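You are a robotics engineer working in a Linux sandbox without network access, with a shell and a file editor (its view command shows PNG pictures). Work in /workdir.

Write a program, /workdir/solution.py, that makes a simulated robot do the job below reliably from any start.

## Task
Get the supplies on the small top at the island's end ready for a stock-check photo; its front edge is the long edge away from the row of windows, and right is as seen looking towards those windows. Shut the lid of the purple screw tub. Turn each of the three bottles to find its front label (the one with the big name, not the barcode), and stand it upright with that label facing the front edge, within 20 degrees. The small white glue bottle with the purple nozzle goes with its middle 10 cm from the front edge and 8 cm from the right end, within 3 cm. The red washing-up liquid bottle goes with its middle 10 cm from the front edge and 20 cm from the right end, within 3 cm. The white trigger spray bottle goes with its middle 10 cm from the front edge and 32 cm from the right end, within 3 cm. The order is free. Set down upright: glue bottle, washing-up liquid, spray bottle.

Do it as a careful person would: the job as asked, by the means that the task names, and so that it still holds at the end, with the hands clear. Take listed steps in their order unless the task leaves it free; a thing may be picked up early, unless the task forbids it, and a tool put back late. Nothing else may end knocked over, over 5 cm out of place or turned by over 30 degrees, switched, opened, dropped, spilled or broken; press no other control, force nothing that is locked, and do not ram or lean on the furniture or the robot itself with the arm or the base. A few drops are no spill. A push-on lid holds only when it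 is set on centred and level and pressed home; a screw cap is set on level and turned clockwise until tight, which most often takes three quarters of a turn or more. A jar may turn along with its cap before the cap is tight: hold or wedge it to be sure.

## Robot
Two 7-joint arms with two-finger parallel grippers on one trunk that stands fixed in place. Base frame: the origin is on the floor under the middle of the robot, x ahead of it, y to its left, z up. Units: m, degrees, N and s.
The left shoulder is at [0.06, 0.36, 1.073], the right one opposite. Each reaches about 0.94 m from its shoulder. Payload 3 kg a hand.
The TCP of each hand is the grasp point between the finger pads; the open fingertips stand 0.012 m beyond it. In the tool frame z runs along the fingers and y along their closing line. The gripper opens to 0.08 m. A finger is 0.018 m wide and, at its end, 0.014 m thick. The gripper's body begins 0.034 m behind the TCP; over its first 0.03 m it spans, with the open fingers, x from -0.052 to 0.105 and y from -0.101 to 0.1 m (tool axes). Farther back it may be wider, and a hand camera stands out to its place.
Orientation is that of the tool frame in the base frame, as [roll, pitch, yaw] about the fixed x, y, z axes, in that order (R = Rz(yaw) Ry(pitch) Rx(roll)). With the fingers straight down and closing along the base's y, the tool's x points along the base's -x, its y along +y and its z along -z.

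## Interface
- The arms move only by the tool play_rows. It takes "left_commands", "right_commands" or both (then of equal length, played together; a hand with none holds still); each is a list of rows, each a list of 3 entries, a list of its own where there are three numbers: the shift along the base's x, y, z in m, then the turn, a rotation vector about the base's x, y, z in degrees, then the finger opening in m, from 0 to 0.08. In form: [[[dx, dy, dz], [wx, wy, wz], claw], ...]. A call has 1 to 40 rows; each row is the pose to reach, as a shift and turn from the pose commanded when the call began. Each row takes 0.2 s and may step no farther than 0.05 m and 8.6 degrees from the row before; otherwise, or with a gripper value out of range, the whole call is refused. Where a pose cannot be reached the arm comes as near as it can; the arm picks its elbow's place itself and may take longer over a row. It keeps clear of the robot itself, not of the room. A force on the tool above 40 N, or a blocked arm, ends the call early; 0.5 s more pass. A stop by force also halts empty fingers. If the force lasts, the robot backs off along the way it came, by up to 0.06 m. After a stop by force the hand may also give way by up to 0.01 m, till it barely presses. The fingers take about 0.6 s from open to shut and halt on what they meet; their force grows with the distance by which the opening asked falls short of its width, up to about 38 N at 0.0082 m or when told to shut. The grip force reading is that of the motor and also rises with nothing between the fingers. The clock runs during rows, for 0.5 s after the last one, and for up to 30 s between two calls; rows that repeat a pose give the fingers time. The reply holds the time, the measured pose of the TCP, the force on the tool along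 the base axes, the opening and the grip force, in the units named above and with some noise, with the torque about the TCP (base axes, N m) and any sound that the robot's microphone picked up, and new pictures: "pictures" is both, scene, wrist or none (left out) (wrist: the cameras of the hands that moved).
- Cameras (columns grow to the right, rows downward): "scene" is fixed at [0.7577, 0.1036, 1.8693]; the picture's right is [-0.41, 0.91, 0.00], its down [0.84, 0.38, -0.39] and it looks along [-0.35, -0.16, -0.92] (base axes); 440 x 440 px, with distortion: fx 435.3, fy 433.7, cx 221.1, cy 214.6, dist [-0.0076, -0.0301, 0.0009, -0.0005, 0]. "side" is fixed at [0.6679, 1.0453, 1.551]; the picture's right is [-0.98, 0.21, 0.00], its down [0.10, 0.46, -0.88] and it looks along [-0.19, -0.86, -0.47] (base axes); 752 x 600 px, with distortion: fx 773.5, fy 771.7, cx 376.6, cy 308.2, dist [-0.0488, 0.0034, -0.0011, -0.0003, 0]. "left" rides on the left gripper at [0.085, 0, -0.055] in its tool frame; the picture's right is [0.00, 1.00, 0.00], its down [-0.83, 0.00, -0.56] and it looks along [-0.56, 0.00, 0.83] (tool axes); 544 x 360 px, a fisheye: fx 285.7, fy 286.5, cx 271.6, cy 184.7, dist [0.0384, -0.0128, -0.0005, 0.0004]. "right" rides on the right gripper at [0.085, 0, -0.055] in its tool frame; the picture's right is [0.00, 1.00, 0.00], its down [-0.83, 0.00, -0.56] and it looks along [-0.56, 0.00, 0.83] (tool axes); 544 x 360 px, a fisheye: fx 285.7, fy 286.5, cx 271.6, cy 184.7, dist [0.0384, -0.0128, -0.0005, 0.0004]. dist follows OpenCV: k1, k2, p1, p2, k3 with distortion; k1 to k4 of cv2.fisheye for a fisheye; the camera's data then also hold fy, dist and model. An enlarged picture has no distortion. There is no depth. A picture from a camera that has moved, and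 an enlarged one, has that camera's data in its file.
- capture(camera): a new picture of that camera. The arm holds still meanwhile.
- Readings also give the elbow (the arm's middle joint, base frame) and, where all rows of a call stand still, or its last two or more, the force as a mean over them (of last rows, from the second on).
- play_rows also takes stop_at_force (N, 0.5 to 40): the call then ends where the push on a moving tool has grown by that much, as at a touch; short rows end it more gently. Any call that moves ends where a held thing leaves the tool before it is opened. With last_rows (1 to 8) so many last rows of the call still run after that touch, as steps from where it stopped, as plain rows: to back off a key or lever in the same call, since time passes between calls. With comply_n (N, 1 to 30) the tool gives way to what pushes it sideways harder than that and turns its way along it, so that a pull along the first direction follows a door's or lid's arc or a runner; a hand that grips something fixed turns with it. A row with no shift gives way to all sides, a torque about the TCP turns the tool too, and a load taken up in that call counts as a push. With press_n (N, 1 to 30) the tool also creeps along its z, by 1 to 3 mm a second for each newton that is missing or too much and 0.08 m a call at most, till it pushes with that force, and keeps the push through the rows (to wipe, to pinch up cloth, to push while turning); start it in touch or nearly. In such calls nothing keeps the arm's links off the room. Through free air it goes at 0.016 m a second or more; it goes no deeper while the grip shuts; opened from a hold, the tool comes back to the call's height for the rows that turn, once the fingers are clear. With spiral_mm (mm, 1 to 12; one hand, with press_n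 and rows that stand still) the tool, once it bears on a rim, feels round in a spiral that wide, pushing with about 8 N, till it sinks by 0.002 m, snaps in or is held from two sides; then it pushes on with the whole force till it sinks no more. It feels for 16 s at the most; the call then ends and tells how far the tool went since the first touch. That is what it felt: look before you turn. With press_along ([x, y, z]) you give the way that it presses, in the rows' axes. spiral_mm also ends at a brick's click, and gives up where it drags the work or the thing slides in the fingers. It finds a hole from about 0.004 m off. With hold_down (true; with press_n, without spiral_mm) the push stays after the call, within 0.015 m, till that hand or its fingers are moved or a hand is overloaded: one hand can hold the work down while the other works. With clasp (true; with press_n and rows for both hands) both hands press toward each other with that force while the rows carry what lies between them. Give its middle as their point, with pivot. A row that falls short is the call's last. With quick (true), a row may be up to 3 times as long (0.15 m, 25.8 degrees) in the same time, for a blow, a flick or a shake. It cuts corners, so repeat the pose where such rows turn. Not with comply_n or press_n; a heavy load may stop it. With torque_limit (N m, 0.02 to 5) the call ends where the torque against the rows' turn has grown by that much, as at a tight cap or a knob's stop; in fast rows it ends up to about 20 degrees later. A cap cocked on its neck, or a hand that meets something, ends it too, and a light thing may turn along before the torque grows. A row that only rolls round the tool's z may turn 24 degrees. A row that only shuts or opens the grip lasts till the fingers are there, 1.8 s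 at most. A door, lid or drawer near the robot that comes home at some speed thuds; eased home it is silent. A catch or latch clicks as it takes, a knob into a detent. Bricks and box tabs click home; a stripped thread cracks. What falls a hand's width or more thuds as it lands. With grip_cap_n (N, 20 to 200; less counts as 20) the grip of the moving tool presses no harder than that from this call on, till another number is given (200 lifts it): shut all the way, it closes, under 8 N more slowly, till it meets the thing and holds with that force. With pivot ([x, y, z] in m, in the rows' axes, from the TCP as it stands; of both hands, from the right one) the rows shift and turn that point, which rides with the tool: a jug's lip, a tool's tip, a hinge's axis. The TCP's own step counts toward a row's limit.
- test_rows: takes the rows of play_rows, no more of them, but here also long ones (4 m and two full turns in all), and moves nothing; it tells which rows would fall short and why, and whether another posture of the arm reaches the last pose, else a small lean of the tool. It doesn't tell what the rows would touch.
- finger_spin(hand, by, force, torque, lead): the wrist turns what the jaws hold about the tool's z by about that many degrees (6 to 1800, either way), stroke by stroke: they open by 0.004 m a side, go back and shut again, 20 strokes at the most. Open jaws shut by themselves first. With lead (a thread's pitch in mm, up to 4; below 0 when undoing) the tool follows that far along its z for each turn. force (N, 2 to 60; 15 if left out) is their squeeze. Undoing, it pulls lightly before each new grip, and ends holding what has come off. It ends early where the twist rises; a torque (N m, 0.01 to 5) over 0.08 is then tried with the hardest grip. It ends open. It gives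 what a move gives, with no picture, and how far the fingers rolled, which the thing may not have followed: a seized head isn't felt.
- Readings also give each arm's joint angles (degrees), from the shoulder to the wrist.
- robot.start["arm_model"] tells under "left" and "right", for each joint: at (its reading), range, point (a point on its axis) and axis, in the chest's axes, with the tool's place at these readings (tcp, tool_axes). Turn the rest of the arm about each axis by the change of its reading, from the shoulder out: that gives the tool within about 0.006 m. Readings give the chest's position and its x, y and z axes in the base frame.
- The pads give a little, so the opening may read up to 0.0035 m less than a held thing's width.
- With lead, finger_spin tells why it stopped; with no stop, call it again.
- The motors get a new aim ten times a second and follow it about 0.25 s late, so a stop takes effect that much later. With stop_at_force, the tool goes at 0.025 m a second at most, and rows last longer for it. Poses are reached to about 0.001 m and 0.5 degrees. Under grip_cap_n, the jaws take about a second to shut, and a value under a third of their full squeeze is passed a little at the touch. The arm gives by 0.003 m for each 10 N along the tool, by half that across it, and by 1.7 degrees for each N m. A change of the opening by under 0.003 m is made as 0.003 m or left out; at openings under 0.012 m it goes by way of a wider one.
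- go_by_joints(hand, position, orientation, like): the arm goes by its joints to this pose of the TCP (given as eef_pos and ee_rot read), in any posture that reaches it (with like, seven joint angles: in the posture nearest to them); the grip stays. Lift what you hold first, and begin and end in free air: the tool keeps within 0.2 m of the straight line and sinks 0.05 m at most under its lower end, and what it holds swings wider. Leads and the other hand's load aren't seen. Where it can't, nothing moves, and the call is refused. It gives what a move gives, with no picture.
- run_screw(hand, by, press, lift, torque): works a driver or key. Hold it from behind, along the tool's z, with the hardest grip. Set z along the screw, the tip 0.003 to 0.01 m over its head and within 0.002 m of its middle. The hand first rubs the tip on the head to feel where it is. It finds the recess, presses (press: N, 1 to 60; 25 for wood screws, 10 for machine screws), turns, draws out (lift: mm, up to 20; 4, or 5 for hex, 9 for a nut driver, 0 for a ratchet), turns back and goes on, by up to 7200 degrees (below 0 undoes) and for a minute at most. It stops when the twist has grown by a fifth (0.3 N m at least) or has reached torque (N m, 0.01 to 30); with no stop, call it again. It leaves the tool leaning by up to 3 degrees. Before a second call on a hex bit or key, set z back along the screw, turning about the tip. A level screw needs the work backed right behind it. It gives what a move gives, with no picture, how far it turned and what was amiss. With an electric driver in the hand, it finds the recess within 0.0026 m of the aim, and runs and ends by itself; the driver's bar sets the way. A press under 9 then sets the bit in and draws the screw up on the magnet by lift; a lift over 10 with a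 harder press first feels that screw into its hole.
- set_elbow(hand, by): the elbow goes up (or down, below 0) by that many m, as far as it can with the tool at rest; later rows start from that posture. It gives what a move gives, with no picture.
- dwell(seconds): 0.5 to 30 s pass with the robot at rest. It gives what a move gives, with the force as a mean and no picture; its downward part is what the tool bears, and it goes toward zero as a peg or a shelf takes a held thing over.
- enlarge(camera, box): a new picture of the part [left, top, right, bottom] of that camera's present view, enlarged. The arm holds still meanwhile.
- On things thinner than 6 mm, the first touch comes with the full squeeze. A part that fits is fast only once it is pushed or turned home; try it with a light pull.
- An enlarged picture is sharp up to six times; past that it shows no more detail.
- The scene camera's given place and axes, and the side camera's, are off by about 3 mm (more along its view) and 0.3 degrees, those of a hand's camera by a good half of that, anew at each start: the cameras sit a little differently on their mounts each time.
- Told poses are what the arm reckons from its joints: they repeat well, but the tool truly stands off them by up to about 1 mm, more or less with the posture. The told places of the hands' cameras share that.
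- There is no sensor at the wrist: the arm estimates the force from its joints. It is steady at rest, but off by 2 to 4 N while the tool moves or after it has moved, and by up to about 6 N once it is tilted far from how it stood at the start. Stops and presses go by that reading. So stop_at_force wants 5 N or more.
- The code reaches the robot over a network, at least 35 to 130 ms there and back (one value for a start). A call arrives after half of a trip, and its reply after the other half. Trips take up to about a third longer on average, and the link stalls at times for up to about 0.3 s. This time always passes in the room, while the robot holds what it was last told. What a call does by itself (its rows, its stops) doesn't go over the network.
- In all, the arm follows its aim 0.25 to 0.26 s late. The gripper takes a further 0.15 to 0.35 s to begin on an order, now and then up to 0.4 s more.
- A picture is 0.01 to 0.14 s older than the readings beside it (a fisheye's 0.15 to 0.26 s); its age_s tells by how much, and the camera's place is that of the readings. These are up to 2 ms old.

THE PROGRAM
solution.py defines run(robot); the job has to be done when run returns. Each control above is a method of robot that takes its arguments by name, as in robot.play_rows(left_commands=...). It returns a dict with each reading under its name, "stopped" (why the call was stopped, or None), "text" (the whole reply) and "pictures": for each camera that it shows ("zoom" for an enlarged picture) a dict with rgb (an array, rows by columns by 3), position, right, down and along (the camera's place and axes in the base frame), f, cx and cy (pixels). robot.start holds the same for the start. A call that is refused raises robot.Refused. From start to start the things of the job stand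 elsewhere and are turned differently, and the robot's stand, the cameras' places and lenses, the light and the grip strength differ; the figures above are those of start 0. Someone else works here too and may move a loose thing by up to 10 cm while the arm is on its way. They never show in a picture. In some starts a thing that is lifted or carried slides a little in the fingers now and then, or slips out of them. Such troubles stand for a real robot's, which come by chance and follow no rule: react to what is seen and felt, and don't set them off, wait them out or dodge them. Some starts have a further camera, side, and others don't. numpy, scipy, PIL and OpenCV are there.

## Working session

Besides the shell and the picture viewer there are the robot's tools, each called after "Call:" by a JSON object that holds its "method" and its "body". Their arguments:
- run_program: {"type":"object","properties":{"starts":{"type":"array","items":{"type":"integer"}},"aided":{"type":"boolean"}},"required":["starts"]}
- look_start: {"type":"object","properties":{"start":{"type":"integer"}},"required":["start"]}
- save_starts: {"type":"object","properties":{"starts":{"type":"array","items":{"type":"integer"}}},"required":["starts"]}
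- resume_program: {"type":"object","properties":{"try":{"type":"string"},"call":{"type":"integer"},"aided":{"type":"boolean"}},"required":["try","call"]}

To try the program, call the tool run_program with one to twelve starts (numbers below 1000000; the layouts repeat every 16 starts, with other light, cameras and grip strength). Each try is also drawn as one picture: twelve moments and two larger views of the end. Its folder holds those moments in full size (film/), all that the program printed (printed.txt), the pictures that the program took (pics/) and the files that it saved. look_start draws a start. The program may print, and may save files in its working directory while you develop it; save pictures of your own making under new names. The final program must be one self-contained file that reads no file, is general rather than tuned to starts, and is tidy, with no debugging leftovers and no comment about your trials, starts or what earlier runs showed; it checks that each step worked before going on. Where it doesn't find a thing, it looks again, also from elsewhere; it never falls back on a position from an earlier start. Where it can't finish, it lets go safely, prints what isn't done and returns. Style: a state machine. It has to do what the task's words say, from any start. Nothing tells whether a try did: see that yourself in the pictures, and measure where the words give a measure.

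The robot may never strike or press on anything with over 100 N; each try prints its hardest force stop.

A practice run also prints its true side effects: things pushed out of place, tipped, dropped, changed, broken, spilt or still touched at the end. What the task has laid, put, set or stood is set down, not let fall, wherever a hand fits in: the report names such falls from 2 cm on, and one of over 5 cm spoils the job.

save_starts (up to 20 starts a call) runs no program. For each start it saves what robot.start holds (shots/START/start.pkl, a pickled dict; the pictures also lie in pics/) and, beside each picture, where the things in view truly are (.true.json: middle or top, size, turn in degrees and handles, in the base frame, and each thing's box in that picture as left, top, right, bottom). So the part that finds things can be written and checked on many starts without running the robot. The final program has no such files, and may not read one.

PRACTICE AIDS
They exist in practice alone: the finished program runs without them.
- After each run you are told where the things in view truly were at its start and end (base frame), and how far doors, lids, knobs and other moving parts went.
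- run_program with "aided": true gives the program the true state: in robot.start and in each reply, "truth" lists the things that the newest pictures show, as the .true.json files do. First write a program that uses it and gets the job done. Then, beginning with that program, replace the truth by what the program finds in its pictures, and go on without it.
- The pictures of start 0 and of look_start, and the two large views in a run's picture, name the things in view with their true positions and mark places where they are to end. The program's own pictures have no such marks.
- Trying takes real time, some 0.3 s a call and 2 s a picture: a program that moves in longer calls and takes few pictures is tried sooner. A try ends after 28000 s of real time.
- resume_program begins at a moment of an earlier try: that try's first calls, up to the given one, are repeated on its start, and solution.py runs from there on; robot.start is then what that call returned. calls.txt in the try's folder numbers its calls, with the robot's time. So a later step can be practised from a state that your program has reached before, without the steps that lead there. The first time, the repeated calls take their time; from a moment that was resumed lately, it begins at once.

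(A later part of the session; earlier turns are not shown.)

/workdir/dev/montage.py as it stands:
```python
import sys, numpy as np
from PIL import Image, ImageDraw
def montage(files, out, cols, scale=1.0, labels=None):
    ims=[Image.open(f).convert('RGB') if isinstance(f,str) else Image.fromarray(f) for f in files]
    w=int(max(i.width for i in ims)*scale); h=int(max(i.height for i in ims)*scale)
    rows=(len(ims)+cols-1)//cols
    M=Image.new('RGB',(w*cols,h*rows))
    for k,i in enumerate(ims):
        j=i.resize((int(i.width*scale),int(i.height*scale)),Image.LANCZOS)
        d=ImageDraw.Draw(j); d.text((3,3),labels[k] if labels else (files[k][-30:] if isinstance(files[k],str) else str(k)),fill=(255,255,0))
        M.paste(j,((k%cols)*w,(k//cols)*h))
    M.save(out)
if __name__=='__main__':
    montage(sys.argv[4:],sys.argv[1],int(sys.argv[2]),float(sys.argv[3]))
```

```bash
cd /workdir; cat src/p1_base.py src/p2_shapes.py
```

```text
"""Stand three bottles in a row with their front labels forward, and shut the screw tub.

The program is a state machine (see Job). It surveys the top with all its cameras by fitting
shape and colour models to the pictures, plans one step that keeps the hand clear of everything
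else, looks again from close by, does the step, and surveys again to see whether it worked.
Lengths are in metres, angles in degrees and forces in newtons.
"""
import itertools
from collections import Counter, namedtuple

import cv2
import numpy as np
from scipy import ndimage
from scipy.spatial.transform import Rotation

GLUE, LIQUID, SPRAY, TUB = "glue bottle", "washing-up liquid", "spray bottle", "screw tub"
BOTTLES = (GLUE, LIQUID, SPRAY)
FROM_FRONT_EDGE = 0.10
FROM_RIGHT_END = {GLUE: 0.08, LIQUID: 0.20, SPRAY: 0.32}
PLACE_TOLERANCE, FACING_TOLERANCE = 0.012, 10.0

TOP_SIZE = np.array([0.553, 0.274])
LID_HINGE, LID_LENGTH, LID_WIDEST = np.array([-0.046, 0.0, 0.072]), 0.092, 115.0

UP = np.array([0.0, 0.0, 1.0])
SIDES = ("left", "right")


# ---------------------------------------------------------------------------------- geometry

def wrap(angle):
    return (angle + 180.0) % 360.0 - 180.0


def unit(vectors):
    return vectors / (np.linalg.norm(vectors, axis=-1, keepdims=True) + 1e-12)


def bearing(vectors):
    return np.degrees(np.arctan2(vectors[..., 1], vectors[..., 0]))


def level(angle):
    """Horizontal unit vectors with the given bearings."""
    angle = np.radians(angle)
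    return np.stack([np.cos(angle), np.sin(angle), np.zeros_like(angle)], -1)


def about_z(angle):
    x = level(angle)
    return np.stack([x, level(np.add(angle, 90.0)), np.broadcast_to(UP, x.shape)], -1)


def lattice(*axes):
    return np.stack(np.meshgrid(*axes, indexing="ij"), -1).reshape(-1, len(axes))


def spread(low, high, step):
    return np.linspace(low, high, int(np.ceil(abs(high - low) / step)) + 1)


def subdivide(waypoints, steps):
    """The polyline through the waypoints, with no step longer than `steps` in any coordinate."""
    points = [np.asarray(waypoints[0], float)]
    for a, b in zip(waypoints[:-1], waypoints[1:]):
        count = int(np.ceil(np.max(np.abs(np.subtract(b, a)) / steps)))
        points.extend(np.linspace(a, b, count + 1)[1:])
    return np.array(points)


class Top:
    """The top's frame: origin in its middle, x towards the right end, y towards the windows."""

    def __init__(self, middle, yaw):
        self.middle, self.yaw, self.axes = np.array(middle, float), float(yaw), about_z(yaw)
        self.height = self.middle[2]

    def to_base(self, xy):
        return self.middle + np.asarray(xy) @ self.axes[:, :2].T

    def to_top(self, points):
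        return (points - self.middle) @ self.axes[:, :2]

    def inset(self, points):
        """How far points lie inside the top's outline."""
        return np.min(TOP_SIZE / 2 - np.abs(self.to_top(points)), axis=-1)

    def spots(self, step, inset):
        return self.to_base(lattice(*(spread(inset - s / 2, s / 2 - inset, step) for s in TOP_SIZE)))

    def goal(self, name):
        place = self.to_base([TOP_SIZE[0] / 2 - FROM_RIGHT_END[name], FROM_FRONT_EDGE - TOP_SIZE[1] / 2])
        return np.array([*place, self.yaw])


# ------------------------------------------------------------------------------------ shapes
# A thing's pose is [x, y, z, yaw] of the middle of its foot. Its own x runs along its width, and
# its front label faces its own -y.

RED, PURPLE, TEAL, DARK = range(4)
FRONT, BACK, AROUND = -1, 1, 0
GRAIN = 0.003


def loft(profile):
    """Surface samples (points, normals, areas) of a solid with closed ends whose rounded
    sections are given as rows of height, half width, half depth and squareness."""
    rows = np.array(profile, float)
    rows = np.vstack([rows[0] * [1, 0, 0, 1], rows, rows[-1] * [1, 0, 0, 1]])
    rings = subdivide(rows, np.array([GRAIN, GRAIN, GRAIN, np.inf]))
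    parts = []
    for lower, upper in zip(rings[:-1], rings[1:]):
        middle = (lower + upper) / 2
        around = np.linspace(0, 2 * np.pi, 4 * int(2 + 0.8 * (middle[1] + middle[2]) / GRAIN) + 1)
        c, s = np.cos(around), np.sin(around)

        def outline(z, a, b, n):
            r = (np.abs(c) ** n + np.abs(s) ** n) ** (-1 / n)
            return np.stack([a * r * c, b * r * s, np.full_like(c, z)], -1)

        low, high = outline(*lower), outline(*upper)
        across = np.cross(high[1:] - low[:-1], high[:-1] - low[1:]) / 2
        parts.append(((low[1:] + low[:-1] + high[1:] + high[:-1]) / 4, unit(across),
                      np.linalg.norm(across, axis=1)))
    return [np.concatenate(column) for column in zip(*parts)]


def block(low, high, grain=GRAIN):
    """Surface samples (points, normals, areas) of a box."""
    size = np.subtract(high, low)
    counts = np.ceil(size / grain).astype(int)
    cells = [a + (np.arange(n) + 0.5) * s / n for a, s, n in zip(low, size, counts)]
    parts = []
    for axis, (face, sign) in itertools.product(range(3), ((low, -1), (high, 1))):
        points = lattice(*([face[k]] if k == axis else cells[k] for k in range(3)))
        area = np.prod(np.delete(size / counts, axis))
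        parts.append((points, np.tile(sign * np.eye(3)[axis], (len(points), 1)), np.full(len(points), area)))
    return [np.concatenate(column) for column in zip(*parts)]


class Shape:
    """A thing's surface and its colours. Each part is a surface with a colour (None for white).
    Each patch of print is (face, half width, bottom, top, {colour: share}); later patches cover
    earlier ones."""

    def __init__(self, parts, patches=(), grip_height=None, grip_width=None, grip_headings=None):
        self.points, self.normals, self.areas = (np.concatenate([p[k] for p, _ in parts]) for k in range(3))
        self.paint = np.concatenate([np.tile(np.arange(4) == colour, (len(p[0]), 1)) for p, colour in parts])
        self.paint = self.paint.astype(float)
        x, y, z = self.points.T
        for face, half_width, bottom, top, shares in patches:
            inside = (face * y >= 0) & (np.abs(x) <= half_width) & (bottom <= z) & (z <= top)
            self.paint[inside] = [shares.get(colour, 0.0) for colour in range(4)]
        self.height = z.max()
        self.grip_height, self.grip_width, self.grip_headings = grip_height, grip_width, grip_headings
        self.hull = self.points[np.unique(np.floor(self.points / 0.014), axis=0, return_index=True)[1]]


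def placed(points, poses):
    """Points of a thing, in the base frame, at one pose or at each of many."""
    return points @ np.swapaxes(about_z(poses[..., 3]), -1, -2) + poses[..., None, :3]


def lid_points(angle):
    """Points of the tub's lid, in the tub's frame, when it stands open by that angle."""
    along, across = lattice(spread(0, LID_LENGTH, GRAIN), spread(-0.031, 0.031, GRAIN)).T
    angle = np.radians(angle)
    return LID_HINGE + np.stack([along * np.cos(angle), across, along * np.sin(angle)], -1)


SHAPES = {
    GLUE: Shape(
        [(loft([(0.0, 0.031, 0.019, 2.6), (0.005, 0.033, 0.021, 2.6), (0.095, 0.033, 0.021, 2.6),
                (0.126, 0.013, 0.012, 2.0), (0.131, 0.012, 0.012, 2.0)]), None),
         (loft([(0.131, 0.0145, 0.0145, 2), (0.146, 0.0145, 0.0145, 2), (0.150, 0.007, 0.007, 2),
                (0.174, 0.003, 0.003, 2)]), PURPLE)],
        [(FRONT, 0.029, 0.008, 0.068, {DARK: 0.9}), (FRONT, 0.029, 0.068, 0.085, {PURPLE: 0.7}),
         (BACK, 0.027, 0.012, 0.078, {DARK: 0.7}), (BACK, 0.024, 0.015, 0.070, {})],
        grip_height=0.146, grip_width=0.029),
    LIQUID: Shape(
        [(loft([(0.0, 0.036, 0.023, 2.6), (0.005, 0.039, 0.025, 2.6), (0.03, 0.039, 0.025, 2.6),
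                (0.065, 0.034, 0.022, 2.6), (0.105, 0.039, 0.025, 2.6), (0.128, 0.039, 0.025, 2.6),
                (0.193, 0.013, 0.013, 2.0)]), RED),
         (loft([(0.193, 0.015, 0.015, 2), (0.209, 0.015, 0.015, 2), (0.211, 0.0095, 0.0095, 2),
                (0.224, 0.009, 0.009, 2)]), None)],
        [(FRONT, 0.034, 0.045, 0.10, {}), (BACK, 0.031, 0.015, 0.088, {})],
        grip_height=0.201, grip_width=0.030),
    SPRAY: Shape(
        [(loft([(0.0, 0.050, 0.027, 2.6), (0.005, 0.0525, 0.029, 2.6), (0.10, 0.0525, 0.029, 2.6),
                (0.18, 0.0135, 0.0135, 2.0), (0.207, 0.0135, 0.0135, 2.0)]), None),
         (loft([(0.207, 0.016, 0.016, 2), (0.226, 0.016, 0.016, 2), (0.227, 0.011, 0.011, 2),
                (0.237, 0.011, 0.011, 2)]), TEAL),
         (block((-0.040, -0.012, 0.237), (0.040, 0.012, 0.268)), None),
         (block((-0.058, -0.008, 0.249), (-0.040, 0.008, 0.265)), TEAL),
         (block((-0.045, -0.006, 0.198), (-0.034, 0.006, 0.240)), TEAL)],
        [(FRONT, 0.046, 0.010, 0.095, {TEAL: 0.7}),
         (BACK, 0.043, 0.012, 0.085, {TEAL: 0.8}), (BACK, 0.040, 0.015, 0.075, {})],
        grip_height=0.253, grip_width=0.024, grip_headings=(0.0, 180.0)),
    TUB: Shape([(loft([(0.0, 0.041, 0.027, 8), (0.070, 0.046, 0.031, 8)]), PURPLE)]),
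}

# The hand in its tool frame: body, counterweight, camera with its stalk, and wrist.
HAND_BODY = np.concatenate([block(low, high, 0.016)[0] for low, high in [
    ((-0.022, -0.104, -0.060), (0.022, 0.104, -0.034)), ((-0.031, -0.104, -0.105), (0.031, 0.104, -0.060)),
    ((-0.053, -0.018, -0.083), (-0.030, 0.018, -0.044)), ((0.030, -0.006, -0.097), (0.078, 0.006, -0.070)),
    ((0.075, -0.015, -0.082), (0.111, 0.015, -0.044)), ((-0.045, -0.092, -0.155), (0.045, 0.092, -0.105))]])
OPEN_FINGERS = lattice([-0.009, 0.009], [-0.055, -0.04, 0.04, 0.055], spread(-0.034, 0.012, 0.016))
CAMERA_PLACE, CAMERA_LEAN = np.array([0.085, 0.0, -0.055]), 34.0
```

```bash
cd /workdir; cat src/p4_arm.py src/p5_plan.py
```

```text
# -------------------------------------------------------------------------------------- arms
# A hand's pose is [x, y, z, heading, tilt]. With no tilt the fingers point straight down and the
# hand's camera looks along the heading; a tilt swings the fingers towards the heading. Headings
# are not wrapped: they follow the wrist joint, which can't turn all the way round.

UPPER_ARM, FOREARM, FOREARM_BEND, WRIST_OFFSET, TOOL_LENGTH = 0.3266, 0.3928, 12.1, 0.088, 0.207
OPEN, SHUT = 0.08, 0.0
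TRAVEL_STEP, CARRY_STEP, CAREFUL_STEP = (0.04, 8.0), (0.018, 6.0), (0.008, 3.0)


class Trouble(Exception):
    """A step did not go as planned; the state machine decides how to go on."""


def tool_axes(poses):
    ahead, tilt = level(poses[..., 3]), np.radians(poses[..., 4:5])
    z = np.sin(tilt) * ahead - np.cos(tilt) * UP
    y = np.cross(UP, ahead)
    return np.stack([np.cross(y, z), y, z], -1)


def on_tool(points, poses):
    """Points of the tool, in the base frame, at one pose or at each of many."""
    return points @ np.swapaxes(tool_axes(poses), -1, -2) + poses[..., None, :3]


def backed_off(pose, distance):
    """The pose drawn back along the fingers."""
    return pose - np.array([*tool_axes(pose)[:, 2] * distance, 0, 0])


def raised(pose, height):
    return pose + height * (np.arange(pose.shape[-1]) == 2)


class Link:
    """The connection to the robot, with the newest readings."""

    def __init__(self, robot):
        self.robot, self.readings = robot, dict(robot.start)

    def call(self, control, **arguments):
        try:
            reply = getattr(self.robot, control)(**arguments)
        except self.robot.Refused as refusal:
            raise Trouble(f"{control} was refused: {refusal}") from refusal
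        self.readings.update(reply)
        return reply


class Arm:
    def __init__(self, link, side):
        self.link, self.side = link, side
        self.sense = 1.0 if side == "left" else -1.0
        self.model = link.readings["arm_model"][side]
        self.chest = np.array(link.readings["chest position"])
        self.shoulder = self.chest + self.model["point"][0]
        self.claw = OPEN

    def read(self, name):
        return np.array(self.link.readings[f"{self.side}_{name}"], float)

    def axes(self):
        return Rotation.from_euler("xyz", self.read("ee_rot"), degrees=True).as_matrix()

    def pose(self):
        axes, position = self.axes(), self.read("eef_pos")
        rough = bearing(position - self.shoulder) + self.sense * self.read("joint angles")[6]
        heading = rough + wrap(bearing(axes[:, 1]) - 90.0 - rough)
        tilt = np.degrees(np.arctan2(axes[:, 2] @ level(heading), -axes[2, 2]))
        return np.array([*position, heading, tilt])

    def joints(self):
        """Where the seven joints are now."""
        points, turn, shift = [], np.eye(3), self.chest
        for point, axis, change in zip(np.array(self.model["point"]), np.array(self.model["axis"]),
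                                       self.read("joint angles") - self.model["at"]):
            points.append(turn @ point + shift)
            turn = turn @ Rotation.from_rotvec(axis * change, degrees=True).as_matrix()
            shift = points[-1] - turn @ point
        return np.array(points)

    def headings(self, position, heading):
        """The unwrapped forms of a heading that the wrist may take at that position."""
        low, high = self.model["range"][6]
        middle = bearing(position - self.shoulder) + self.sense * (low + high) / 2
        return middle + wrap(heading - middle)

    def slack(self, poses):
        """How far poses lie within the arm's reach and joint ranges, with the elbow up. A degree
        counts as a millimetre."""
        axes = tool_axes(poses)
        z = axes[..., 2]
        flange = poses[..., :3] - TOOL_LENGTH * z - self.shoulder
        forearm = unit(flange * [1, 1, 0])
        for _ in range(4):
            offset = unit(forearm - np.sum(forearm * z, -1, keepdims=True) * z)
            wrist = flange - WRIST_OFFSET * offset
            span = np.linalg.norm(wrist, axis=-1)
            at_wrist = np.arccos(np.clip((span ** 2 + FOREARM ** 2 - UPPER_ARM ** 2) / (2 * span * FOREARM), -1, 1))
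            pitch = (np.arcsin(wrist[..., 2] / span) - at_wrist - np.radians(FOREARM_BEND))[..., None]
            forearm = np.cos(pitch) * unit(wrist * [1, 1, 0]) + np.sin(pitch) * UP
        bend = np.degrees(np.arccos(np.clip(np.sum(forearm * z, -1), -1, 1)))
        rough = poses[..., 3] - bearing(wrist)
        roll = np.degrees(np.arctan2(-np.sum(offset * axes[..., 1], -1), -np.sum(offset * axes[..., 0], -1)))
        roll = self.sense * (rough + wrap(roll - rough))
        low, high = self.model["range"][6]
        angles = np.min([roll - low - 15, high - 15 - roll, bend - 20, 160 - bend], axis=0)
        return np.min([UPPER_ARM + FOREARM - 0.012 - span, span - 0.26,
                       np.linalg.norm(wrist[..., :2], axis=-1) - 0.16, angles / 1000], axis=0)

    def rows(self, poses):
        """Poses as rows for the robot: shifts and turns from where the hand is."""
        turns = Rotation.from_matrix(tool_axes(poses) @ self.axes().T).as_rotvec(degrees=True)
        for k in range(1, len(turns)):
            if np.linalg.norm(turns[k] - turns[k - 1]) > 180:
                turns[k] -= 360 * unit(turns[k])
        return [[shift.tolist(), turn.tolist(), self.claw]
                for shift, turn in zip(poses[:, :3] - self.read("eef_pos"), turns)]

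    def can_follow(self, waypoints):
        """Asks the robot whether it reaches all these poses, one after the other."""
        poses = subdivide([self.pose(), *waypoints], np.array([0.3, 0.3, 0.3, 60, 60]))[1:41]
        return "fall short" not in self.link.call("test_rows", **{f"{self.side}_commands": self.rows(poses)})["text"]

    def eased(self, waypoints, step):
        """Poses, one for each row, that start and stop gently at each waypoint."""
        poses, last = [], self.pose()
        for pose in waypoints:
            change = pose - last
            length = max(np.linalg.norm(change[:3]) / step[0], np.linalg.norm(change[3:]) / step[1])
            count = int(np.ceil(length)) + (2 if length > 1.5 else 0)
            pace = np.minimum(np.minimum(np.arange(1, count + 1), np.arange(count, 0, -1)), 2.5)
            poses.extend(last + change * share for share in np.cumsum(pace) / pace.sum())
            last = pose
        return np.array(poses or [last])

    def play(self, poses, **options):
        return self.link.call("play_rows", **{f"{self.side}_commands": self.rows(poses)}, **options)

    def follow(self, waypoints, step=TRAVEL_STEP, **options):
        """Moves through the waypoints. Returns the last reply; it tells if the move was stopped."""
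        poses = self.eased(waypoints, step)
        for part in np.array_split(poses, int(np.ceil(len(poses) / 40))):
            reply = self.play(part, **options)
            if reply["stopped"]:
                break
        return reply

    def go(self, waypoints, step=TRAVEL_STEP, **options):
        """Moves through the waypoints and checks that the hand got to the last one."""
        for _ in range(2):
            reply = self.follow(waypoints, step, **options)
            if reply["stopped"]:
                raise Trouble(f"the {self.side} hand was stopped: {reply['stopped']}")
            miss = self.pose() - waypoints[-1]
            if np.linalg.norm(miss[:3]) < 0.005 and np.linalg.norm(miss[3:]) < 3:
                return
            waypoints = waypoints[-1:]
        raise Trouble(f"the {self.side} hand did not get to its place")

    def set_claw(self, opening):
        """Opens or shuts the fingers on the spot and returns the gap between them."""
        self.claw = opening
        self.link.call("play_rows", **{f"{self.side}_commands": [[[0, 0, 0], [0, 0, 0], opening]] * 3})
        return float(self.read("opening"))


# ---------------------------------------------------------------------------------- planning

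LIFT, HOVER, TRAVEL_HEIGHT = 0.012, 0.075, 0.33
LEAST_GAP, AMPLE_GAP = 0.012, 0.035
CHECK_STEP = np.array([0.015, 0.015, 0.015, 8.0, 8.0])

# `poses` are the hand's: for a carry from the grip to the release, for the lid along its swing.
Plan = namedtuple("Plan", "merit name arm poses")


class Space:
    """Distances to the nearest obstacle, up to a little more than an ample gap."""
    CELL, FAR = 0.005, 0.05

    def __init__(self, obstacles):
        points = np.concatenate(obstacles)
        self.low = points.min(0) - self.FAR
        cells = np.rint((points - self.low) / self.CELL).astype(int)
        free = np.ones(cells.max(0) + int(self.FAR / self.CELL) + 1, bool)
        free[tuple(cells.T)] = False
        self.field = np.minimum(ndimage.distance_transform_edt(free) * self.CELL, self.FAR)

    def gap(self, points):
        """The least distance within each set of points."""
        cells = np.clip(np.rint((points - self.low) / self.CELL).astype(int), 0, np.array(self.field.shape) - 1)
        return self.field[cells[..., 0], cells[..., 1], cells[..., 2]].min(-1)


class Planner:
    """Chooses hand, grip and way for a step, given where everything stands."""

    def __init__(self, arms, top, poses, lid_angle):
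        self.arms, self.top, self.poses, self.lid_angle = arms, top, poses, lid_angle
        self.spaces = {}

    def space(self, without):
        if without not in self.spaces:
            obstacles = [placed(SHAPES[name].points, pose) for name, pose in self.poses.items() if name != without]
            if without != TUB and TUB in self.poses:
                obstacles.append(placed(lid_points(self.lid_angle), self.poses[TUB]))
            self.spaces[without] = Space(obstacles or [self.top.middle[None]])
        return self.spaces[without]

    def overhead(self, pose):
        """The pose at travelling height above a hover pose."""
        lowest = on_tool(HAND_BODY, pose)[:, 2].min() - pose[2]
        return raised(pose, max(0.0, self.top.height + TRAVEL_HEIGHT + max(0.0, -lowest) - pose[2]))

    def way_out(self, pose):
        hover = backed_off(pose, HOVER)
        return [pose, hover, self.overhead(hover)]

    def hand_gap(self, arm, waypoints, space, fingers=True):
        """The least gap that the hand keeps along the waypoints; below zero if out of reach."""
        poses = subdivide(waypoints, CHECK_STEP)
        slack = arm.slack(poses).min()
        if slack < 0:
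            return slack
        points = np.vstack([HAND_BODY, OPEN_FINGERS]) if fingers else HAND_BODY
        return min(space.gap(on_tool(points, poses)).min(), LEAST_GAP + slack, AMPLE_GAP)

    @staticmethod
    def grip_height(shape, heading, tilt):
        """The shape's own grip height, raised as far as a tilted hand needs to clear its top."""
        for height in shape.grip_height + np.arange(0, 0.012, 0.001):
            x, _, z = ((shape.points - height * UP) @ tool_axes(np.array([0, 0, 0, heading, tilt]))).T
            if not np.any((z < -0.0295) & (np.abs(x) < 0.024)):
                break
        return height

    def grips(self, name):
        """Every (gap, arm, pose) with which a hand can come down on the bottle and take it."""
        shape, pose = SHAPES[name], self.poses[name]
        for turn, tilt in itertools.product(shape.grip_headings or np.arange(0, 360, 15.0), (0, 15, -15, 27, 38)):
            position = pose[:3] + UP * self.grip_height(shape, turn, tilt)
            for arm in self.arms:
                grip = np.array([*position, arm.headings(position, pose[3] + turn), tilt])
                gap = self.hand_gap(arm, self.way_out(grip), self.space(name))
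                if gap >= LEAST_GAP:
                    yield gap, arm, grip

    def routes(self, name, end):
        """Every (merit, gap, waypoints) by which the bottle itself gets to the end pose, low over
        the top: straight, or by way of a spot where it is turned."""
        start = self.poses[name]
        spots = [start[:3], end[:3], *self.top.spots(0.045, 0.05)]
        found = []
        for route in [[start, end]] + [[start, [*s, start[3]], [*s, end[3]], end] for s in spots]:
            route = np.array(route)
            gap = min(self.space(name).gap(placed(SHAPES[name].hull, subdivide(route, CHECK_STEP[:4]))).min(), AMPLE_GAP)
            if gap >= min(LEAST_GAP, self.space(name).gap(placed(SHAPES[name].hull, start))):
                cost = 0.02 * np.linalg.norm(np.diff(route[:, :3], axis=0), axis=1).sum() + 0.0005 * len(route)
                found.append((cost, gap, route))
        return sorted(found, key=lambda route: route[0] - route[1])

    def carries(self, name, ends):
        """Plans, best first, that carry the bottle to any of the (worth, end pose) given."""
        start, space = self.poses[name], self.space(name)
        options = []
        for (gap, arm, grip), (worth, end) in itertools.product(list(self.grips(name)), ends):
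            release = grip + np.append(end - start, 0)
            gap = min(gap, self.hand_gap(arm, self.way_out(release), space))
            if gap >= LEAST_GAP:
                reach = np.linalg.norm(grip[:2] - arm.shoulder[:2])
                options.append((worth - 0.0004 * abs(grip[4]) - 0.00002 * abs(end[3] - start[3]) - 0.01 * reach,
                                gap, arm, grip, end))
        plans, routes = [], {}
        for worth, end_gap, arm, grip, end in sorted(options, key=lambda option: -option[0] - option[1]):
            if len(plans) >= 4 and plans[3].merit > worth + end_gap - 0.008:
                break
            if tuple(end) not in routes:
                routes[tuple(end)] = self.routes(name, end)
            best = None
            for cost, gap, route in routes[tuple(end)]:
                if best and best.merit >= worth + min(gap, end_gap) - cost:
                    continue
                poses = grip + np.pad(route - start, ((0, 0), (0, 1)))
                hand_gap = self.hand_gap(arm, poses, space, fingers=False)
                merit = worth + min(gap, end_gap, hand_gap) - cost
                if hand_gap >= LEAST_GAP and (best is None or merit > best.merit):
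                    best = Plan(merit, name, arm, poses)
            if best:
                plans = sorted(plans + [best], key=lambda plan: -plan.merit)
        return plans

    def to_goal(self, name):
        """Plans that bring the bottle to its goal, turned either way round."""
        start, goal = self.poses[name], self.top.goal(name)
        turn = wrap(goal[3] - start[3])
        return self.carries(name, [(0.0, np.array([*goal[:2], start[2], start[3] + by]))
                                   for by in (turn, turn - np.copysign(360, turn))])

    def lid_swings(self):
        """Plans, best first, for the shut fingers to swing the lid over from behind."""
        tub = self.poses[TUB]
        swing = LID_HINGE + np.array([(-0.062, 0, 0.076), (0.0, 0, 0.080), (0.035, 0, 0.072), (0.060, 0, 0.050),
                                      (0.074, 0, 0.028), (0.078, 0, 0.012)])
        plans = []
        for arm, turn, tilt in itertools.product(self.arms, np.arange(0, 360, 30.0), (0, 12, -12, 24, -24)):
            heading = arm.headings(tub[:3], tub[3] + turn)
            poses = np.array([[*point, heading, tilt] for point in placed(swing, tub)])
            waypoints = [*self.way_out(poses[0])[::-1], *poses[1:-1], *self.way_out(poses[-1])]
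            gap = self.hand_gap(arm, waypoints, self.space(TUB))
            if gap >= LEAST_GAP:
                reach = np.linalg.norm(tub[:2] - arm.shoulder[:2])
                plans.append(Plan(gap - 0.0004 * abs(tilt) - 0.01 * reach - 0.002 * (turn % 180 != 0), TUB, arm, poses))
        return sorted(plans, key=lambda plan: -plan.merit)
```

```bash
cd /workdir; cat src/p6_job.py dev/eyes_truth.py dev/wrap.py dev/build_aided.sh dev/lib.py
```

```text
# ----------------------------------------------------------------------------- state machine

ORDER_BONUS = {TUB: 0.004, GLUE: 0.004, LIQUID: 0.0, SPRAY: -0.025}
MOST_TRIES, MOST_STEPS = 7, 40
STRETCH = np.array([0.03, 0.03, 0.03, 50.0, 50.0])
PRESS_FORCES = (12, 22, 30, 37)


class Job:
    """Each state is a method that does one thing, checks it and returns the next state."""

    def __init__(self, robot):
        self.link = Link(robot)
        self.arms = [Arm(self.link, side) for side in SIDES]
        self.eyes = Eyes(self.link, self.arms)
        self.plan = None
        self.lid_clicked = False
        self.tries = Counter()

    def run(self):
        state = self.clear_view
        while state:
            try:
                state = state()
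            except Trouble as trouble:
                print(f"{state.__name__}: {trouble}")
                self.tries["trouble"] += 1
                state = self.recover if self.tries["trouble"] < 20 else None

    def viewpoint(self, arm, place, target):
        """The hand's pose that puts its camera at that place, looking at the target."""
        sight = unit(target - place)
        pose = np.array([0, 0, 0, arm.headings(place, bearing(sight)), np.degrees(np.arccos(-sight[2])) - CAMERA_LEAN])
        pose[:3] = place - tool_axes(pose) @ CAMERA_PLACE
        return pose

    def park(self, arm):
        middle = self.eyes.middle()
        fixed = [np.array(p["position"]) for name, p in self.link.robot.start["pictures"].items() if name not in SIDES]
        sights = np.concatenate([np.linspace(middle, place, 30) for place in fixed])
        best = []
        for swing, reach, height in itertools.product((75, 60, 90, 105), (0.42, 0.34), (0.25, 0.18)):
            place = arm.shoulder + reach * level(bearing(middle - arm.shoulder) + swing * arm.sense) + height * UP
            pose = self.viewpoint(arm, place, middle + 0.14 * UP)
            body = on_tool(np.array([[0, 0, -0.06], [0, 0, -0.22]]), pose)
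            body = np.vstack([body, (body[1] + arm.shoulder + 0.33 * UP) / 2])
            gap = np.linalg.norm(body[:, None] - sights, axis=-1).min()
            if arm.slack(pose) > 0:
                best.append((min(gap, 0.22) - 0.0005 * abs(swing - 72) + 0.05 * (reach + height), pose))
        arm.go([max(best, key=lambda b: b[0])[1]])

    def clear_view(self):
        for arm in self.arms:
            pose = arm.pose()
            arm.go([raised(pose, max(0.0, 1.22 - pose[2]))])
            self.park(arm)
        return self.survey

    def survey(self):
        self.eyes.survey(self)
        return self.choose

    def undone(self):
        top, poses = self.eyes.top, self.eyes.poses
        names = [] if self.lid_clicked else [TUB]
        for name in BOTTLES:
            miss = poses[name] - top.goal(name)
            if np.linalg.norm(miss[:2]) > PLACE_TOLERANCE or abs(wrap(miss[3])) > FACING_TOLERANCE:
                names.append(name)
        return names

    def choose(self):
        undone = [name for name in self.undone() if self.tries[name] < MOST_TRIES]
        if not undone:
            return self.finish
        planner = Planner(self.arms, self.eyes.top, self.eyes.poses, self.eyes.lid_angle)
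        plans = [plan for name in undone for plan in (planner.lid_swings() if name == TUB else planner.to_goal(name))[:4]]
        for plan in sorted(plans, key=lambda plan: -plan.merit - ORDER_BONUS[plan.name]):
            way_in, way_out = planner.way_out(plan.poses[0])[::-1], planner.way_out(plan.poses[-1])
            if plan.arm.can_follow([*way_in, *raised(plan.poses, LIFT), *way_out]):
                self.plan, self.planner = plan, planner
                self.tries[plan.name] += 1
                return self.approach
        return self.finish

    def approach(self):
        name, arm, poses = self.plan[1:]
        arm.claw = SHUT if name == TUB else OPEN
        arm.go(self.planner.way_out(poses[0])[:0:-1])
        before = self.eyes.poses[name]
        if not self.eyes.confirm(arm, name):
            return self.withdraw
        change = self.eyes.poses[name] - before
        if name == TUB:
            poses[:, :3] += change[:3]
            return self.swing_lid
        poses[0, :4] += change
        return self.grip

    def grip(self):
        name, arm, poses = self.plan[1:]
        if np.linalg.norm(arm.pose()[:3] - poses[0, :3]) > 0.06:
            arm.go([backed_off(poses[0], 0.05)])
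        arm.go([poses[0]], CAREFUL_STEP, stop_at_force=9)
        gap = arm.set_claw(SHUT)
        if abs(gap - SHAPES[name].grip_width) > 0.007:
            raise Trouble(f"the fingers closed to {gap:.3f} m on the {name}")
        self.eyes.note_grip(arm, name)
        return self.carry

    def carry(self):
        name, arm, poses = self.plan[1:]
        stretches = subdivide(poses, STRETCH)
        for k, pose in enumerate(stretches):
            reply = arm.follow([raised(pose, LIFT)], CARRY_STEP if k else CAREFUL_STEP)
            slide, lean = self.eyes.in_hand(arm, name)
            if reply["stopped"] or slide > 0.004 or np.linalg.norm(lean) > 0.012:
                print(f"the {name} slid {slide:.3f} {np.round(lean,3)} at {k}/{len(stretches)}")
                self.plan = self.plan._replace(poses=stretches[k:])
                return self.regrip
        return self.set_down

    def stand_bottle(self):
        name, arm, poses = self.plan[1:]
        for attempt in range(4):
            slide, lean = self.eyes.in_hand(arm, name)
            if np.linalg.norm(lean) < 0.008:
                break
            arm.follow([arm.pose() + [*lean, 0, 0, 0]], CAREFUL_STEP)
        pose = arm.pose()
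        arm.follow([raised(pose, poses[0, 2] + slide - 0.002 - pose[2])], (0.003, 3.0), stop_at_force=12)
        self.eyes.in_hand(arm, name)
        arm.set_claw(OPEN)

    def regrip(self):
        name, arm, poses = self.plan[1:]
        self.stand_bottle()
        self.tries["regrip"] += 1
        if self.tries["regrip"] > 12:
            return self.withdraw
        place = self.eyes.released(arm, name)
        self.plan = self.plan._replace(poses=np.array([[*place[:2], *poses[0, 2:]], *poses]))
        return self.grip

    def set_down(self):
        self.stand_bottle()
        return self.withdraw

    def swing_lid(self):
        arm, poses = self.plan[2:]
        arm.go([poses[0]], CAREFUL_STEP, stop_at_force=9)
        reply = arm.follow(raised(poses[1:], 0.004), CAREFUL_STEP)
        self.lid_clicked = "click" in str(reply.get("heard"))
        return self.press_lid

    def press_lid(self):
        arm, poses = self.plan[2:]
        for force in PRESS_FORCES:
            reply = arm.follow([raised(poses[-1], -0.011)], (0.0005, 3.0), stop_at_force=force)
            if "click" in str(reply.get("heard")):
                self.lid_clicked = True
            if self.lid_clicked:
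                break
            arm.go([raised(poses[-1], 0.006)], CAREFUL_STEP)
        return self.withdraw

    def withdraw(self):
        arm = self.plan.arm
        arm.go(self.planner.way_out(arm.pose())[1:2], CARRY_STEP)
        self.eyes.cap(arm.side, 'left behind ' + self.plan.name)
        arm.go([self.planner.overhead(arm.pose())])
        self.park(arm)
        return self.survey

    def recover(self):
        self.plan.arm.set_claw(OPEN)
        return self.withdraw

    def finish(self):
        print("not done:", self.undone())


def run(robot):
    Job(robot).run()
import pickle
from lib_cam import Cam
class Eyes:
    def __init__(s,link,arms):
        s.link,s.arms=link,arms; s.shots=[]; s.n=0; s.read()
    def read(s):
        T=DEV['T']; t=T['island return top']; s.top=Top(t['top'],t['yaw'])
        s.poses={n:np.array([*T[n]['centre'][:2],0.87,T[n]['yaw']]) for n in SHAPES}; s.lid_angle=T['screw tub lid']['now']
    def middle(s): return s.top.middle
    def keep(s,tag,cam,p):
        s.shots.append(dict(tag=tag,cam=cam,pic=p,truth=dict(DEV['T']),n=s.n,readings={k:v for k,v in s.link.readings.items() if k not in('pictures','truth','text')}))
        DEV['shots']=s.shots
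    def cap(s,cam,tag):
        p=s.link.call('capture',camera=cam)['pictures'][cam]; s.keep(tag,cam,p); return p
    def zoom(s,cam,p,tag):
        c=Cam(p); H,W=p['rgb'].shape[:2]
        uv=c.project(s.top.to_base(lattice([-.32,.32],[-.17,.17])).repeat(2,0)+np.tile([[0,0,0],[0,0,.24]],(4,1)))
        m=(uv.min(0)+uv.max(0))/2; r=min((uv.max(0)-uv.min(0)).max()/2,H/2); m=np.clip(m,r,[W-r,H-r])
        z=s.link.call('enlarge',camera=cam,box=[int(x) for x in [*(m-r),*(m+r)]])['pictures']['zoom']; s.keep(tag,cam+'_zoom',z)
    def survey(s,job):
        s.n+=1
        for cam in s.link.robot.start['pictures']:
            if s.n>1 and cam=='side': continue
            if s.n==1: p=s.cap(cam,'survey')
            else:
                p=dict(s.link.robot.start['pictures'][cam])
                if cam in SIDES:
                    arm=s.arms[SIDES.index(cam)]; A=arm.axes(); p.update(position=arm.read('eef_pos')+A@CAMERA_PLACE,right=A[:,1],down=A@[-.829,0,-.559],along=A@[-.559,0,.829])
            s.zoom(cam,p,'survey')
        if s.n==1 or not (s.read() or job.undone()):
            for off in ([0,45] if s.n==1 else [0]):
                best=[]
                for arm in s.arms:
                    for da in [0,15,-15,30,-30]:
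                        d=0.30 if off==0 else 0.15
                        q=job.viewpoint(arm,s.top.middle+d*level(s.top.yaw-90+off+da)+0.5*UP,s.top.middle+0.16*UP+0.04*level(s.top.yaw+90))
                        if arm.slack(q)>0.01: best.append((abs(da)+10*abs(np.linalg.norm(q[:2]-arm.shoulder[:2])-0.4),arm,q))
                if best:
                    _,arm,q=min(best,key=lambda b:b[0]); arm.go([q]); s.cap(arm.side,'front'); job.park(arm)
        s.read()
    def confirm(s,arm,name):
        s.cap(arm.side,'hover '+name); old=s.poses; s.read()
        return all(np.linalg.norm(old[n][:2]-s.poses[n][:2])<0.01 for n in old)
    def note_grip(s,arm,name):
        s.cap(arm.side,'grip '+name); s.z0=arm.pose()[2]; s.c0=np.array(DEV['T'][name]['centre'])-arm.pose()[:3]; s.h0=arm.pose()[3]; s.y0=DEV['T'][name]['yaw']
    def in_hand(s,arm,name):
        s.cap(arm.side,'held '+name); t=DEV['T'][name]; p=arm.pose(); d=np.array(t['centre'])-p[:3]-about_z(p[3]-s.h0)@s.c0
        lean=d[:2]*(s.z0-0.87)/-s.c0[2]
        dlog('        INHAND',name,'slide %.4f'%-d[2],'lean',np.round(lean,3),'tilt',t['tilt'],'twist %.0f'%wrap(t['yaw']-s.y0-p[3]+s.h0))
        if -d[2]>0.004 or np.random.rand()<0.06:
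            s.cap(SIDES[1-SIDES.index(arm.side)],'heldfar '+name); s.cap('scene','heldfar '+name)
        return -d[2],lean
    def released(s,arm,name):
        s.cap(arm.side,'released '+name); s.read(); return s.poses[name]

# ---- dev wrapper
import sys as _sys, pickle as _pickle, time as _time
DEV={'T':{},'shots':[]}
_log=open('log.txt','w')
def dlog(*a): print(*a,file=_log); _log.flush()
def _truth(r):
    for t in r.get('truth') or []:
        o=DEV['T'].get(t['name']); DEV['T'][t['name']]=t
        if o and 'centre' in t and (np.linalg.norm(np.subtract(o['centre'],t['centre']))>0.0015 or abs(o.get('yaw',0)-t.get('yaw',0))>1 or o.get('tilt')!=t.get('tilt') or abs(o.get('now',0)-t.get('now',0))>0.5):
            if 'trigger' in t['name'] and abs(o['now']-t['now'])<0.5: continue
            dlog('        TRUTH',t['name'],t['centre'],'yaw',t.get('yaw'),'tilt',t.get('tilt'),t.get('now',''))
_call=Link.call
def _logged(self,control,**a):
    r=_call(self,control,**a); DEV['calls']=DEV.get('calls',0)+1
    f=_sys._getframe(1); st=''
    while f:
        if f.f_code.co_qualname.startswith('Job.') and f.f_code.co_name!='run': st=f.f_code.co_name
        f=f.f_back
    h='left' if 'left_commands' in a or a.get('hand')=='left' else 'right'
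    if control in('play_rows','dwell','go_by_joints'):
        dlog(f"{DEV['calls']:3d} {r['time_s']:6.1f} {st:10s} {h[0]} n{len(a.get(h+'_commands',[]))}",r[h+'_eef_pos'],[round(x) for x in r[h+'_ee_rot']],'F',r[h+'_contact_force'],'op',r[h+'_opening'],r[h+'_finger_force'],'q',[round(x) for x in r[h+'_joint angles']],r.get('heard') or '',r['stopped'] or '')
    elif control=='test_rows' and 'short' in r['text']: dlog(DEV['calls'],st,r['text'][:200])
    _truth(r); return r
Link.call=_logged
_run=run
def run(robot):
    _truth(robot.start); t0=_time.time()
    try: _run(robot)
    finally:
        _pickle.dump(DEV['shots'],open('shots.pkl','wb')); dlog('real',_time.time()-t0,'cpu',_time.process_time())
cd /workdir; (cat src/p1_base.py src/p2_shapes.py src/p4_arm.py src/p5_plan.py; sed -n '/^class Cam/,/^def toolR/p' dev/lib.py | sed '$d'; grep -v lib_cam dev/eyes_truth.py; cat src/p6_job.py dev/wrap.py) > solution.py
import numpy as np, cv2, pickle
from scipy.spatial.transform import Rotation as Rot
def unit(v): v=np.asarray(v,float); return v/np.linalg.norm(v)
class Cam:
    def __init__(s,p):
        s.rgb=p.get('rgb'); s.pos=np.array(p['position'],float)
        R=np.array([p['right'],p['down'],p['along']],float); U,_,V=np.linalg.svd(R); s.R=U@V
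        s.f=p['f']; s.fy=p.get('fy',p['f']); s.cx=p['cx']; s.cy=p['cy']; s.model=p.get('model'); s.dist=np.array(p.get('dist',[0]*5),float)
    def project(s,P):
        Q=(np.asarray(P,float)-s.pos)@s.R.T; x,y,z=Q[...,0],Q[...,1],Q[...,2]
        if s.model=='fisheye':
            r=np.hypot(x,y)+1e-12; t=np.arctan2(r,z); k=s.dist; t2=t*t
            td=t*(1+t2*(k[0]+t2*(k[1]+t2*(k[2]+t2*k[3])))); a,b=x*td/r,y*td/r
        else:
            z=np.maximum(z,1e-6); a,b=x/z,y/z; k1,k2,p1,p2,k3=s.dist; r2=np.minimum(a*a+b*b,1.5); g=1+r2*(k1+r2*(k2+r2*k3))
            a,b=a*g+2*p1*a*b+p2*(r2+2*a*a),b*g+p1*(r2+2*b*b)+2*p2*a*b
        return np.stack([s.f*a+s.cx,s.fy*b+s.cy],-1)
    def ray(s,uv):
        uv=np.asarray(uv,float); a=(uv[...,0]-s.cx)/s.f; b=(uv[...,1]-s.cy)/s.fy
        if s.model=='fisheye':
            td=np.hypot(a,b)+1e-12; t=td.copy(); k=s.dist
            for _ in range(8):
                t2=t*t; t=td/(1+t2*(k[0]+t2*(k[1]+t2*(k[2]+t2*k[3]))))
            d=np.stack([a/td*np.sin(t),b/td*np.sin(t),np.cos(t)],-1)
        else:
            x,y=a.copy(),b.copy(); k1,k2,p1,p2,k3=s.dist
            for _ in range(8):
                r2=x*x+y*y; g=1+r2*(k1+r2*(k2+r2*k3))
                x,y=(a-2*p1*x*y-p2*(r2+2*x*x))/g,(b-p1*(r2+2*y*y)-2*p2*x*y)/g
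            d=np.stack([x,y,np.ones_like(x)],-1); d/=np.linalg.norm(d,axis=-1,keepdims=True)
        return d@s.R
    def sample(s,P,img=None):
        uv=s.project(P).astype(np.float32)
        return cv2.remap(s.rgb if img is None else img,uv[...,0],uv[...,1],cv2.INTER_LINEAR)
def toolR(heading,tilt=0.0):
    """fingers down, camera looking along heading (deg); tilt leans the fingers towards the heading"""
    return Rot.from_euler('z',heading,degrees=True).as_matrix()@Rot.from_euler('y',-tilt,degrees=True).as_matrix()@np.diag([-1.,1,-1])
class Bot:
    def __init__(s,robot):
        s.robot=robot; s.r=robot.start; s.claw={h:min(0.08,s.r[h+'_opening']) for h in ('left','right')}; s.pics=[]
    def pose(s,h):
        return np.array(s.r[h+'_eef_pos']),Rot.from_euler('xyz',s.r[h+'_ee_rot'],degrees=True).as_matrix()
    def upd(s,r):
        s.r={**s.r,**r}; return r
    def move(s,h,p,R=None,claw=None,step=0.04,astep=8,hold=0,**kw):
        p0,R0=s.pose(h); p=np.array(p,float); R=R0 if R is None else R
        w=Rot.from_matrix(R@R0.T).as_rotvec(degrees=True)
        n=max(1,int(np.ceil(max(np.linalg.norm(p-p0)/step,np.linalg.norm(w)/astep))))
        if claw is not None: s.claw[h]=claw
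        if n+hold>40:
            f=38/n; r=s.move(h,p0+(p-p0)*f,Rot.from_rotvec(w*f,degrees=True).as_matrix()@R0,claw,step,astep,0,**kw)
            if r['stopped']: return r
            return s.move(h,p,R,claw,step,astep,hold,**kw)
        rows=[[((p-p0)*k/n).tolist(),(w*k/n).tolist(),s.claw[h]] for k in list(range(1,n+1))+[n]*hold]
        r=s.upd(s.robot.play_rows(**{h+'_commands':rows},**kw))
        p1,R1=s.pose(h)
        print('move',h,np.round(p,3),'err',np.round(p1-p,4),round(np.degrees(Rot.from_matrix(R@R1.T).magnitude()),1),'q',r[h+'_joint angles'],'F',r[h+'_contact_force'],'op',r[h+'_opening'],r[h+'_finger_force'],r['stopped'] or '')
        return r
    def cap(s,c,tag=''):
        r=s.upd(s.robot.capture(camera=c)); p=r['pictures'][c]; s.pics.append((tag,c,p,r.get('truth'))); return Cam(p)
    def zoom(s,c,box,tag=''):
        r=s.upd(s.robot.enlarge(camera=c,box=[int(b) for b in box])); p=r['pictures']['zoom']; s.pics.append((tag,'zoom',p,r.get('truth'))); return Cam(p)
    def save(s,name='pics.pkl'):
        pickle.dump(s.pics,open(name,'wb'))
def tool_for_cam(campos,target,):
    d=unit(np.array(target)-campos); heading=np.degrees(np.arctan2(d[1],d[0])); off=np.degrees(np.arccos(-d[2]))
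    R=toolR(heading,off-34.0); return np.array(campos)-R@np.array([0.085,0,-0.055]),R
```

```bash
cd /workdir; cat dev/showshots.py; python - <<'E'
import pickle
S=pickle.load(open('runs/008_start1/shots.pkl','rb'))
for i,s in enumerate(S): print(i,s['tag'],s['cam'],s['n'],end=' | ')
print(); print(S[0]['truth'])
print({k:v for k,v in S[0]['pic'].items() if k!='rgb'})
E
grep -c TRUTH runs/008*/log.txt | head -20
```

```text
import sys,pickle; sys.path.insert(0,'dev')
from montage import montage
S=pickle.load(open(sys.argv[1]+'/shots.pkl','rb'))
if len(sys.argv)==2: print([(k,s['tag'][:10],s['cam']) for k,s in enumerate(S)])
else:
    K=[int(k) for k in sys.argv[4:]]; montage([S[k]['pic']['rgb'] for k in K],'view/a.png',int(sys.argv[2]),float(sys.argv[3]),[f"{k} {S[k]['tag']} {S[k]['cam']}" for k in K])
0 survey scene 1 | 1 survey scene_zoom 1 | 2 survey right 1 | 3 survey right_zoom 1 | 4 survey left 1 | 5 survey left_zoom 1 | 6 survey side 1 | 7 survey side_zoom 1 | 8 front left 1 | 9 front right 1 | 10 hover glue bottle right 1 | 11 grip glue bottle right 1 | 12 held glue bottle right 1 | 13 held glue bottle right 1 | 14 held glue bottle right 1 | 15 heldfar glue bottle left 1 | 16 heldfar glue bottle scene 1 | 17 held glue bottle right 1 | 18 heldfar glue bottle left 1 | 19 heldfar glue bottle scene 1 | 20 held glue bottle right 1 | 21 held glue bottle right 1 | 22 held glue bottle right 1 | 23 left behind glue bottle right 1 | 24 survey scene_zoom 2 | 25 survey right_zoom 2 | 26 survey left_zoom 2 | 27 hover screw tub left 2 | 28 left behind screw tub left 2 | 29 survey scene_zoom 3 | 30 survey right_zoom 3 | 31 survey left_zoom 3 | 32 hover washing-up liquid right 3 | 33 grip washing-up liquid right 3 | 34 held washing-up liquid right 3 | 35 held washing-up liquid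 right 3 | 36 held washing-up liquid right 3 | 37 held washing-up liquid right 3 | 38 held washing-up liquid right 3 | 39 held washing-up liquid right 3 | 40 held washing-up liquid right 3 | 41 held washing-up liquid right 3 | 42 held washing-up liquid right 3 | 43 held washing-up liquid right 3 | 44 held washing-up liquid right 3 | 45 left behind washing-up liquid right 3 | 46 survey scene_zoom 4 | 47 survey right_zoom 4 | 48 survey left_zoom 4 | 49 hover spray bottle right 4 | 50 grip spray bottle right 4 | 51 held spray bottle right 4 | 52 held spray bottle right 4 | 53 heldfar spray bottle left 4 | 54 heldfar spray bottle scene 4 | 55 held spray bottle right 4 | 56 heldfar spray bottle left 4 | 57 heldfar spray bottle scene 4 | 58 held spray bottle right 4 | 59 heldfar spray bottle left 4 | 60 heldfar spray bottle scene 4 | 61 held spray bottle right 4 | 62 heldfar spray bottle left 4 | 63 heldfar spray bottle scene 4 | 64 released spray bottle right 4 | 65 grip spray bottle right 4 | 66 held spray bottle right 4 | 67 held spray bottle right 4 | 68 held spray bottle right 4 | 69 held spray bottle right 4 | 70 held spray bottle right 4 | 71 held spray bottle right 4 | 72 held spray bottle right 4 | 73 left behind spray bottle right 4 | 74 survey scene_zoom 5 | 75 survey right_zoom 5 | 76 survey left_zoom 5 | 77 front left 5 | 
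{'screw tub lid': {'name': 'screw tub lid', 'centre': [0.716, 0.164, 0.987], 'handles': [[0.724, 0.172, 1.03]], 'moves': 'turns', 'axis': [-0.71, 0.71, 0.0], 'pivot': [0.707, 0.156, 0.942], 'now': 105.0, 'shut_open': [0.0, 115.0]}, 'glue bottle': {'name': 'glue bottle', 'centre': [0.498, -0.211, 0.957], 'size': [0.066, 0.042, 0.175], 'yaw': -54.0, 'tilt': 0, 'foot_top_z': [0.87, 1.045]}, 'island return top': {'name': 'island return top', 'top': [0.554, -0.068, 0.87], 'size': [0.52, 0.24], 'yaw': -135.0}, 'washing-up liquid': {'name': 'washing-up liquid', 'centre': [0.582, -0.139, 0.982], 'size': [0.078, 0.05, 0.225], 'yaw': 65.0, 'tilt': 0, 'foot_top_z': [0.87, 1.095]}, 'spray bottle': {'name': 'spray bottle', 'centre': [0.669, -0.065, 1.005], 'size': [0.111, 0.058, 0.27], 'yaw': -15.0, 'tilt': 0, 'foot_top_z': [0.87, 1.14]}, 'spray bottle trigger': {'name': 'spray bottle trigger', 'centre': [0.633, -0.056, 1.095], 'handles': [[0.627, -0.054, 1.09]], 'moves': 'turns', 'axis': [-0.26, -0.97, 0.0], 'pivot': [0.637, -0.057, 1.118], 'now': -0.0, 'shut_open': [0.0, 20.0]}, 'screw tub': {'name': 'screw tub', 'centre': [0.674, 0.122, 0.905], 'size': [0.092, 0.062, 0.07], 'yaw': -135.0, 'tilt': 0, 'foot_top_z': [0.87, 0.94]}}
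{'position': array([0.7842, 0.0983, 1.8437]), 'right': array([-0.3674,  0.9301,  0.    ]), 'down': array([ 0.8505,  0.336 , -0.4048]), 'along': array([-0.3764, -0.1487, -0.9144]), 'f': 437.0, 'cx': 221.1, 'cy': 214.6, 'fy': 435.4, 'dist': array([-0.0076, -0.0301,  0.0009, -0.0005,  0.    ]), 'model': 'radial', 'age_s': 0.019}
runs/008_start1/log.txt:29
runs/008_start10/log.txt:23
runs/008_start12/log.txt:24
runs/008_start13/log.txt:23
runs/008_start14/log.txt:24
runs/008_start16/log.txt:21
runs/008_start20/log.txt:21
runs/008_start3/log.txt:18
runs/008_start5/log.txt:20
runs/008_start6/log.txt:27
runs/008_start7/log.txt:30
runs/008_start9/log.txt:20
```

```bash
cd /workdir; python dev/showshots.py runs/008_start1 4 0.8 0 1 3 5 7 8 9 10
```

```text
(no output)
```

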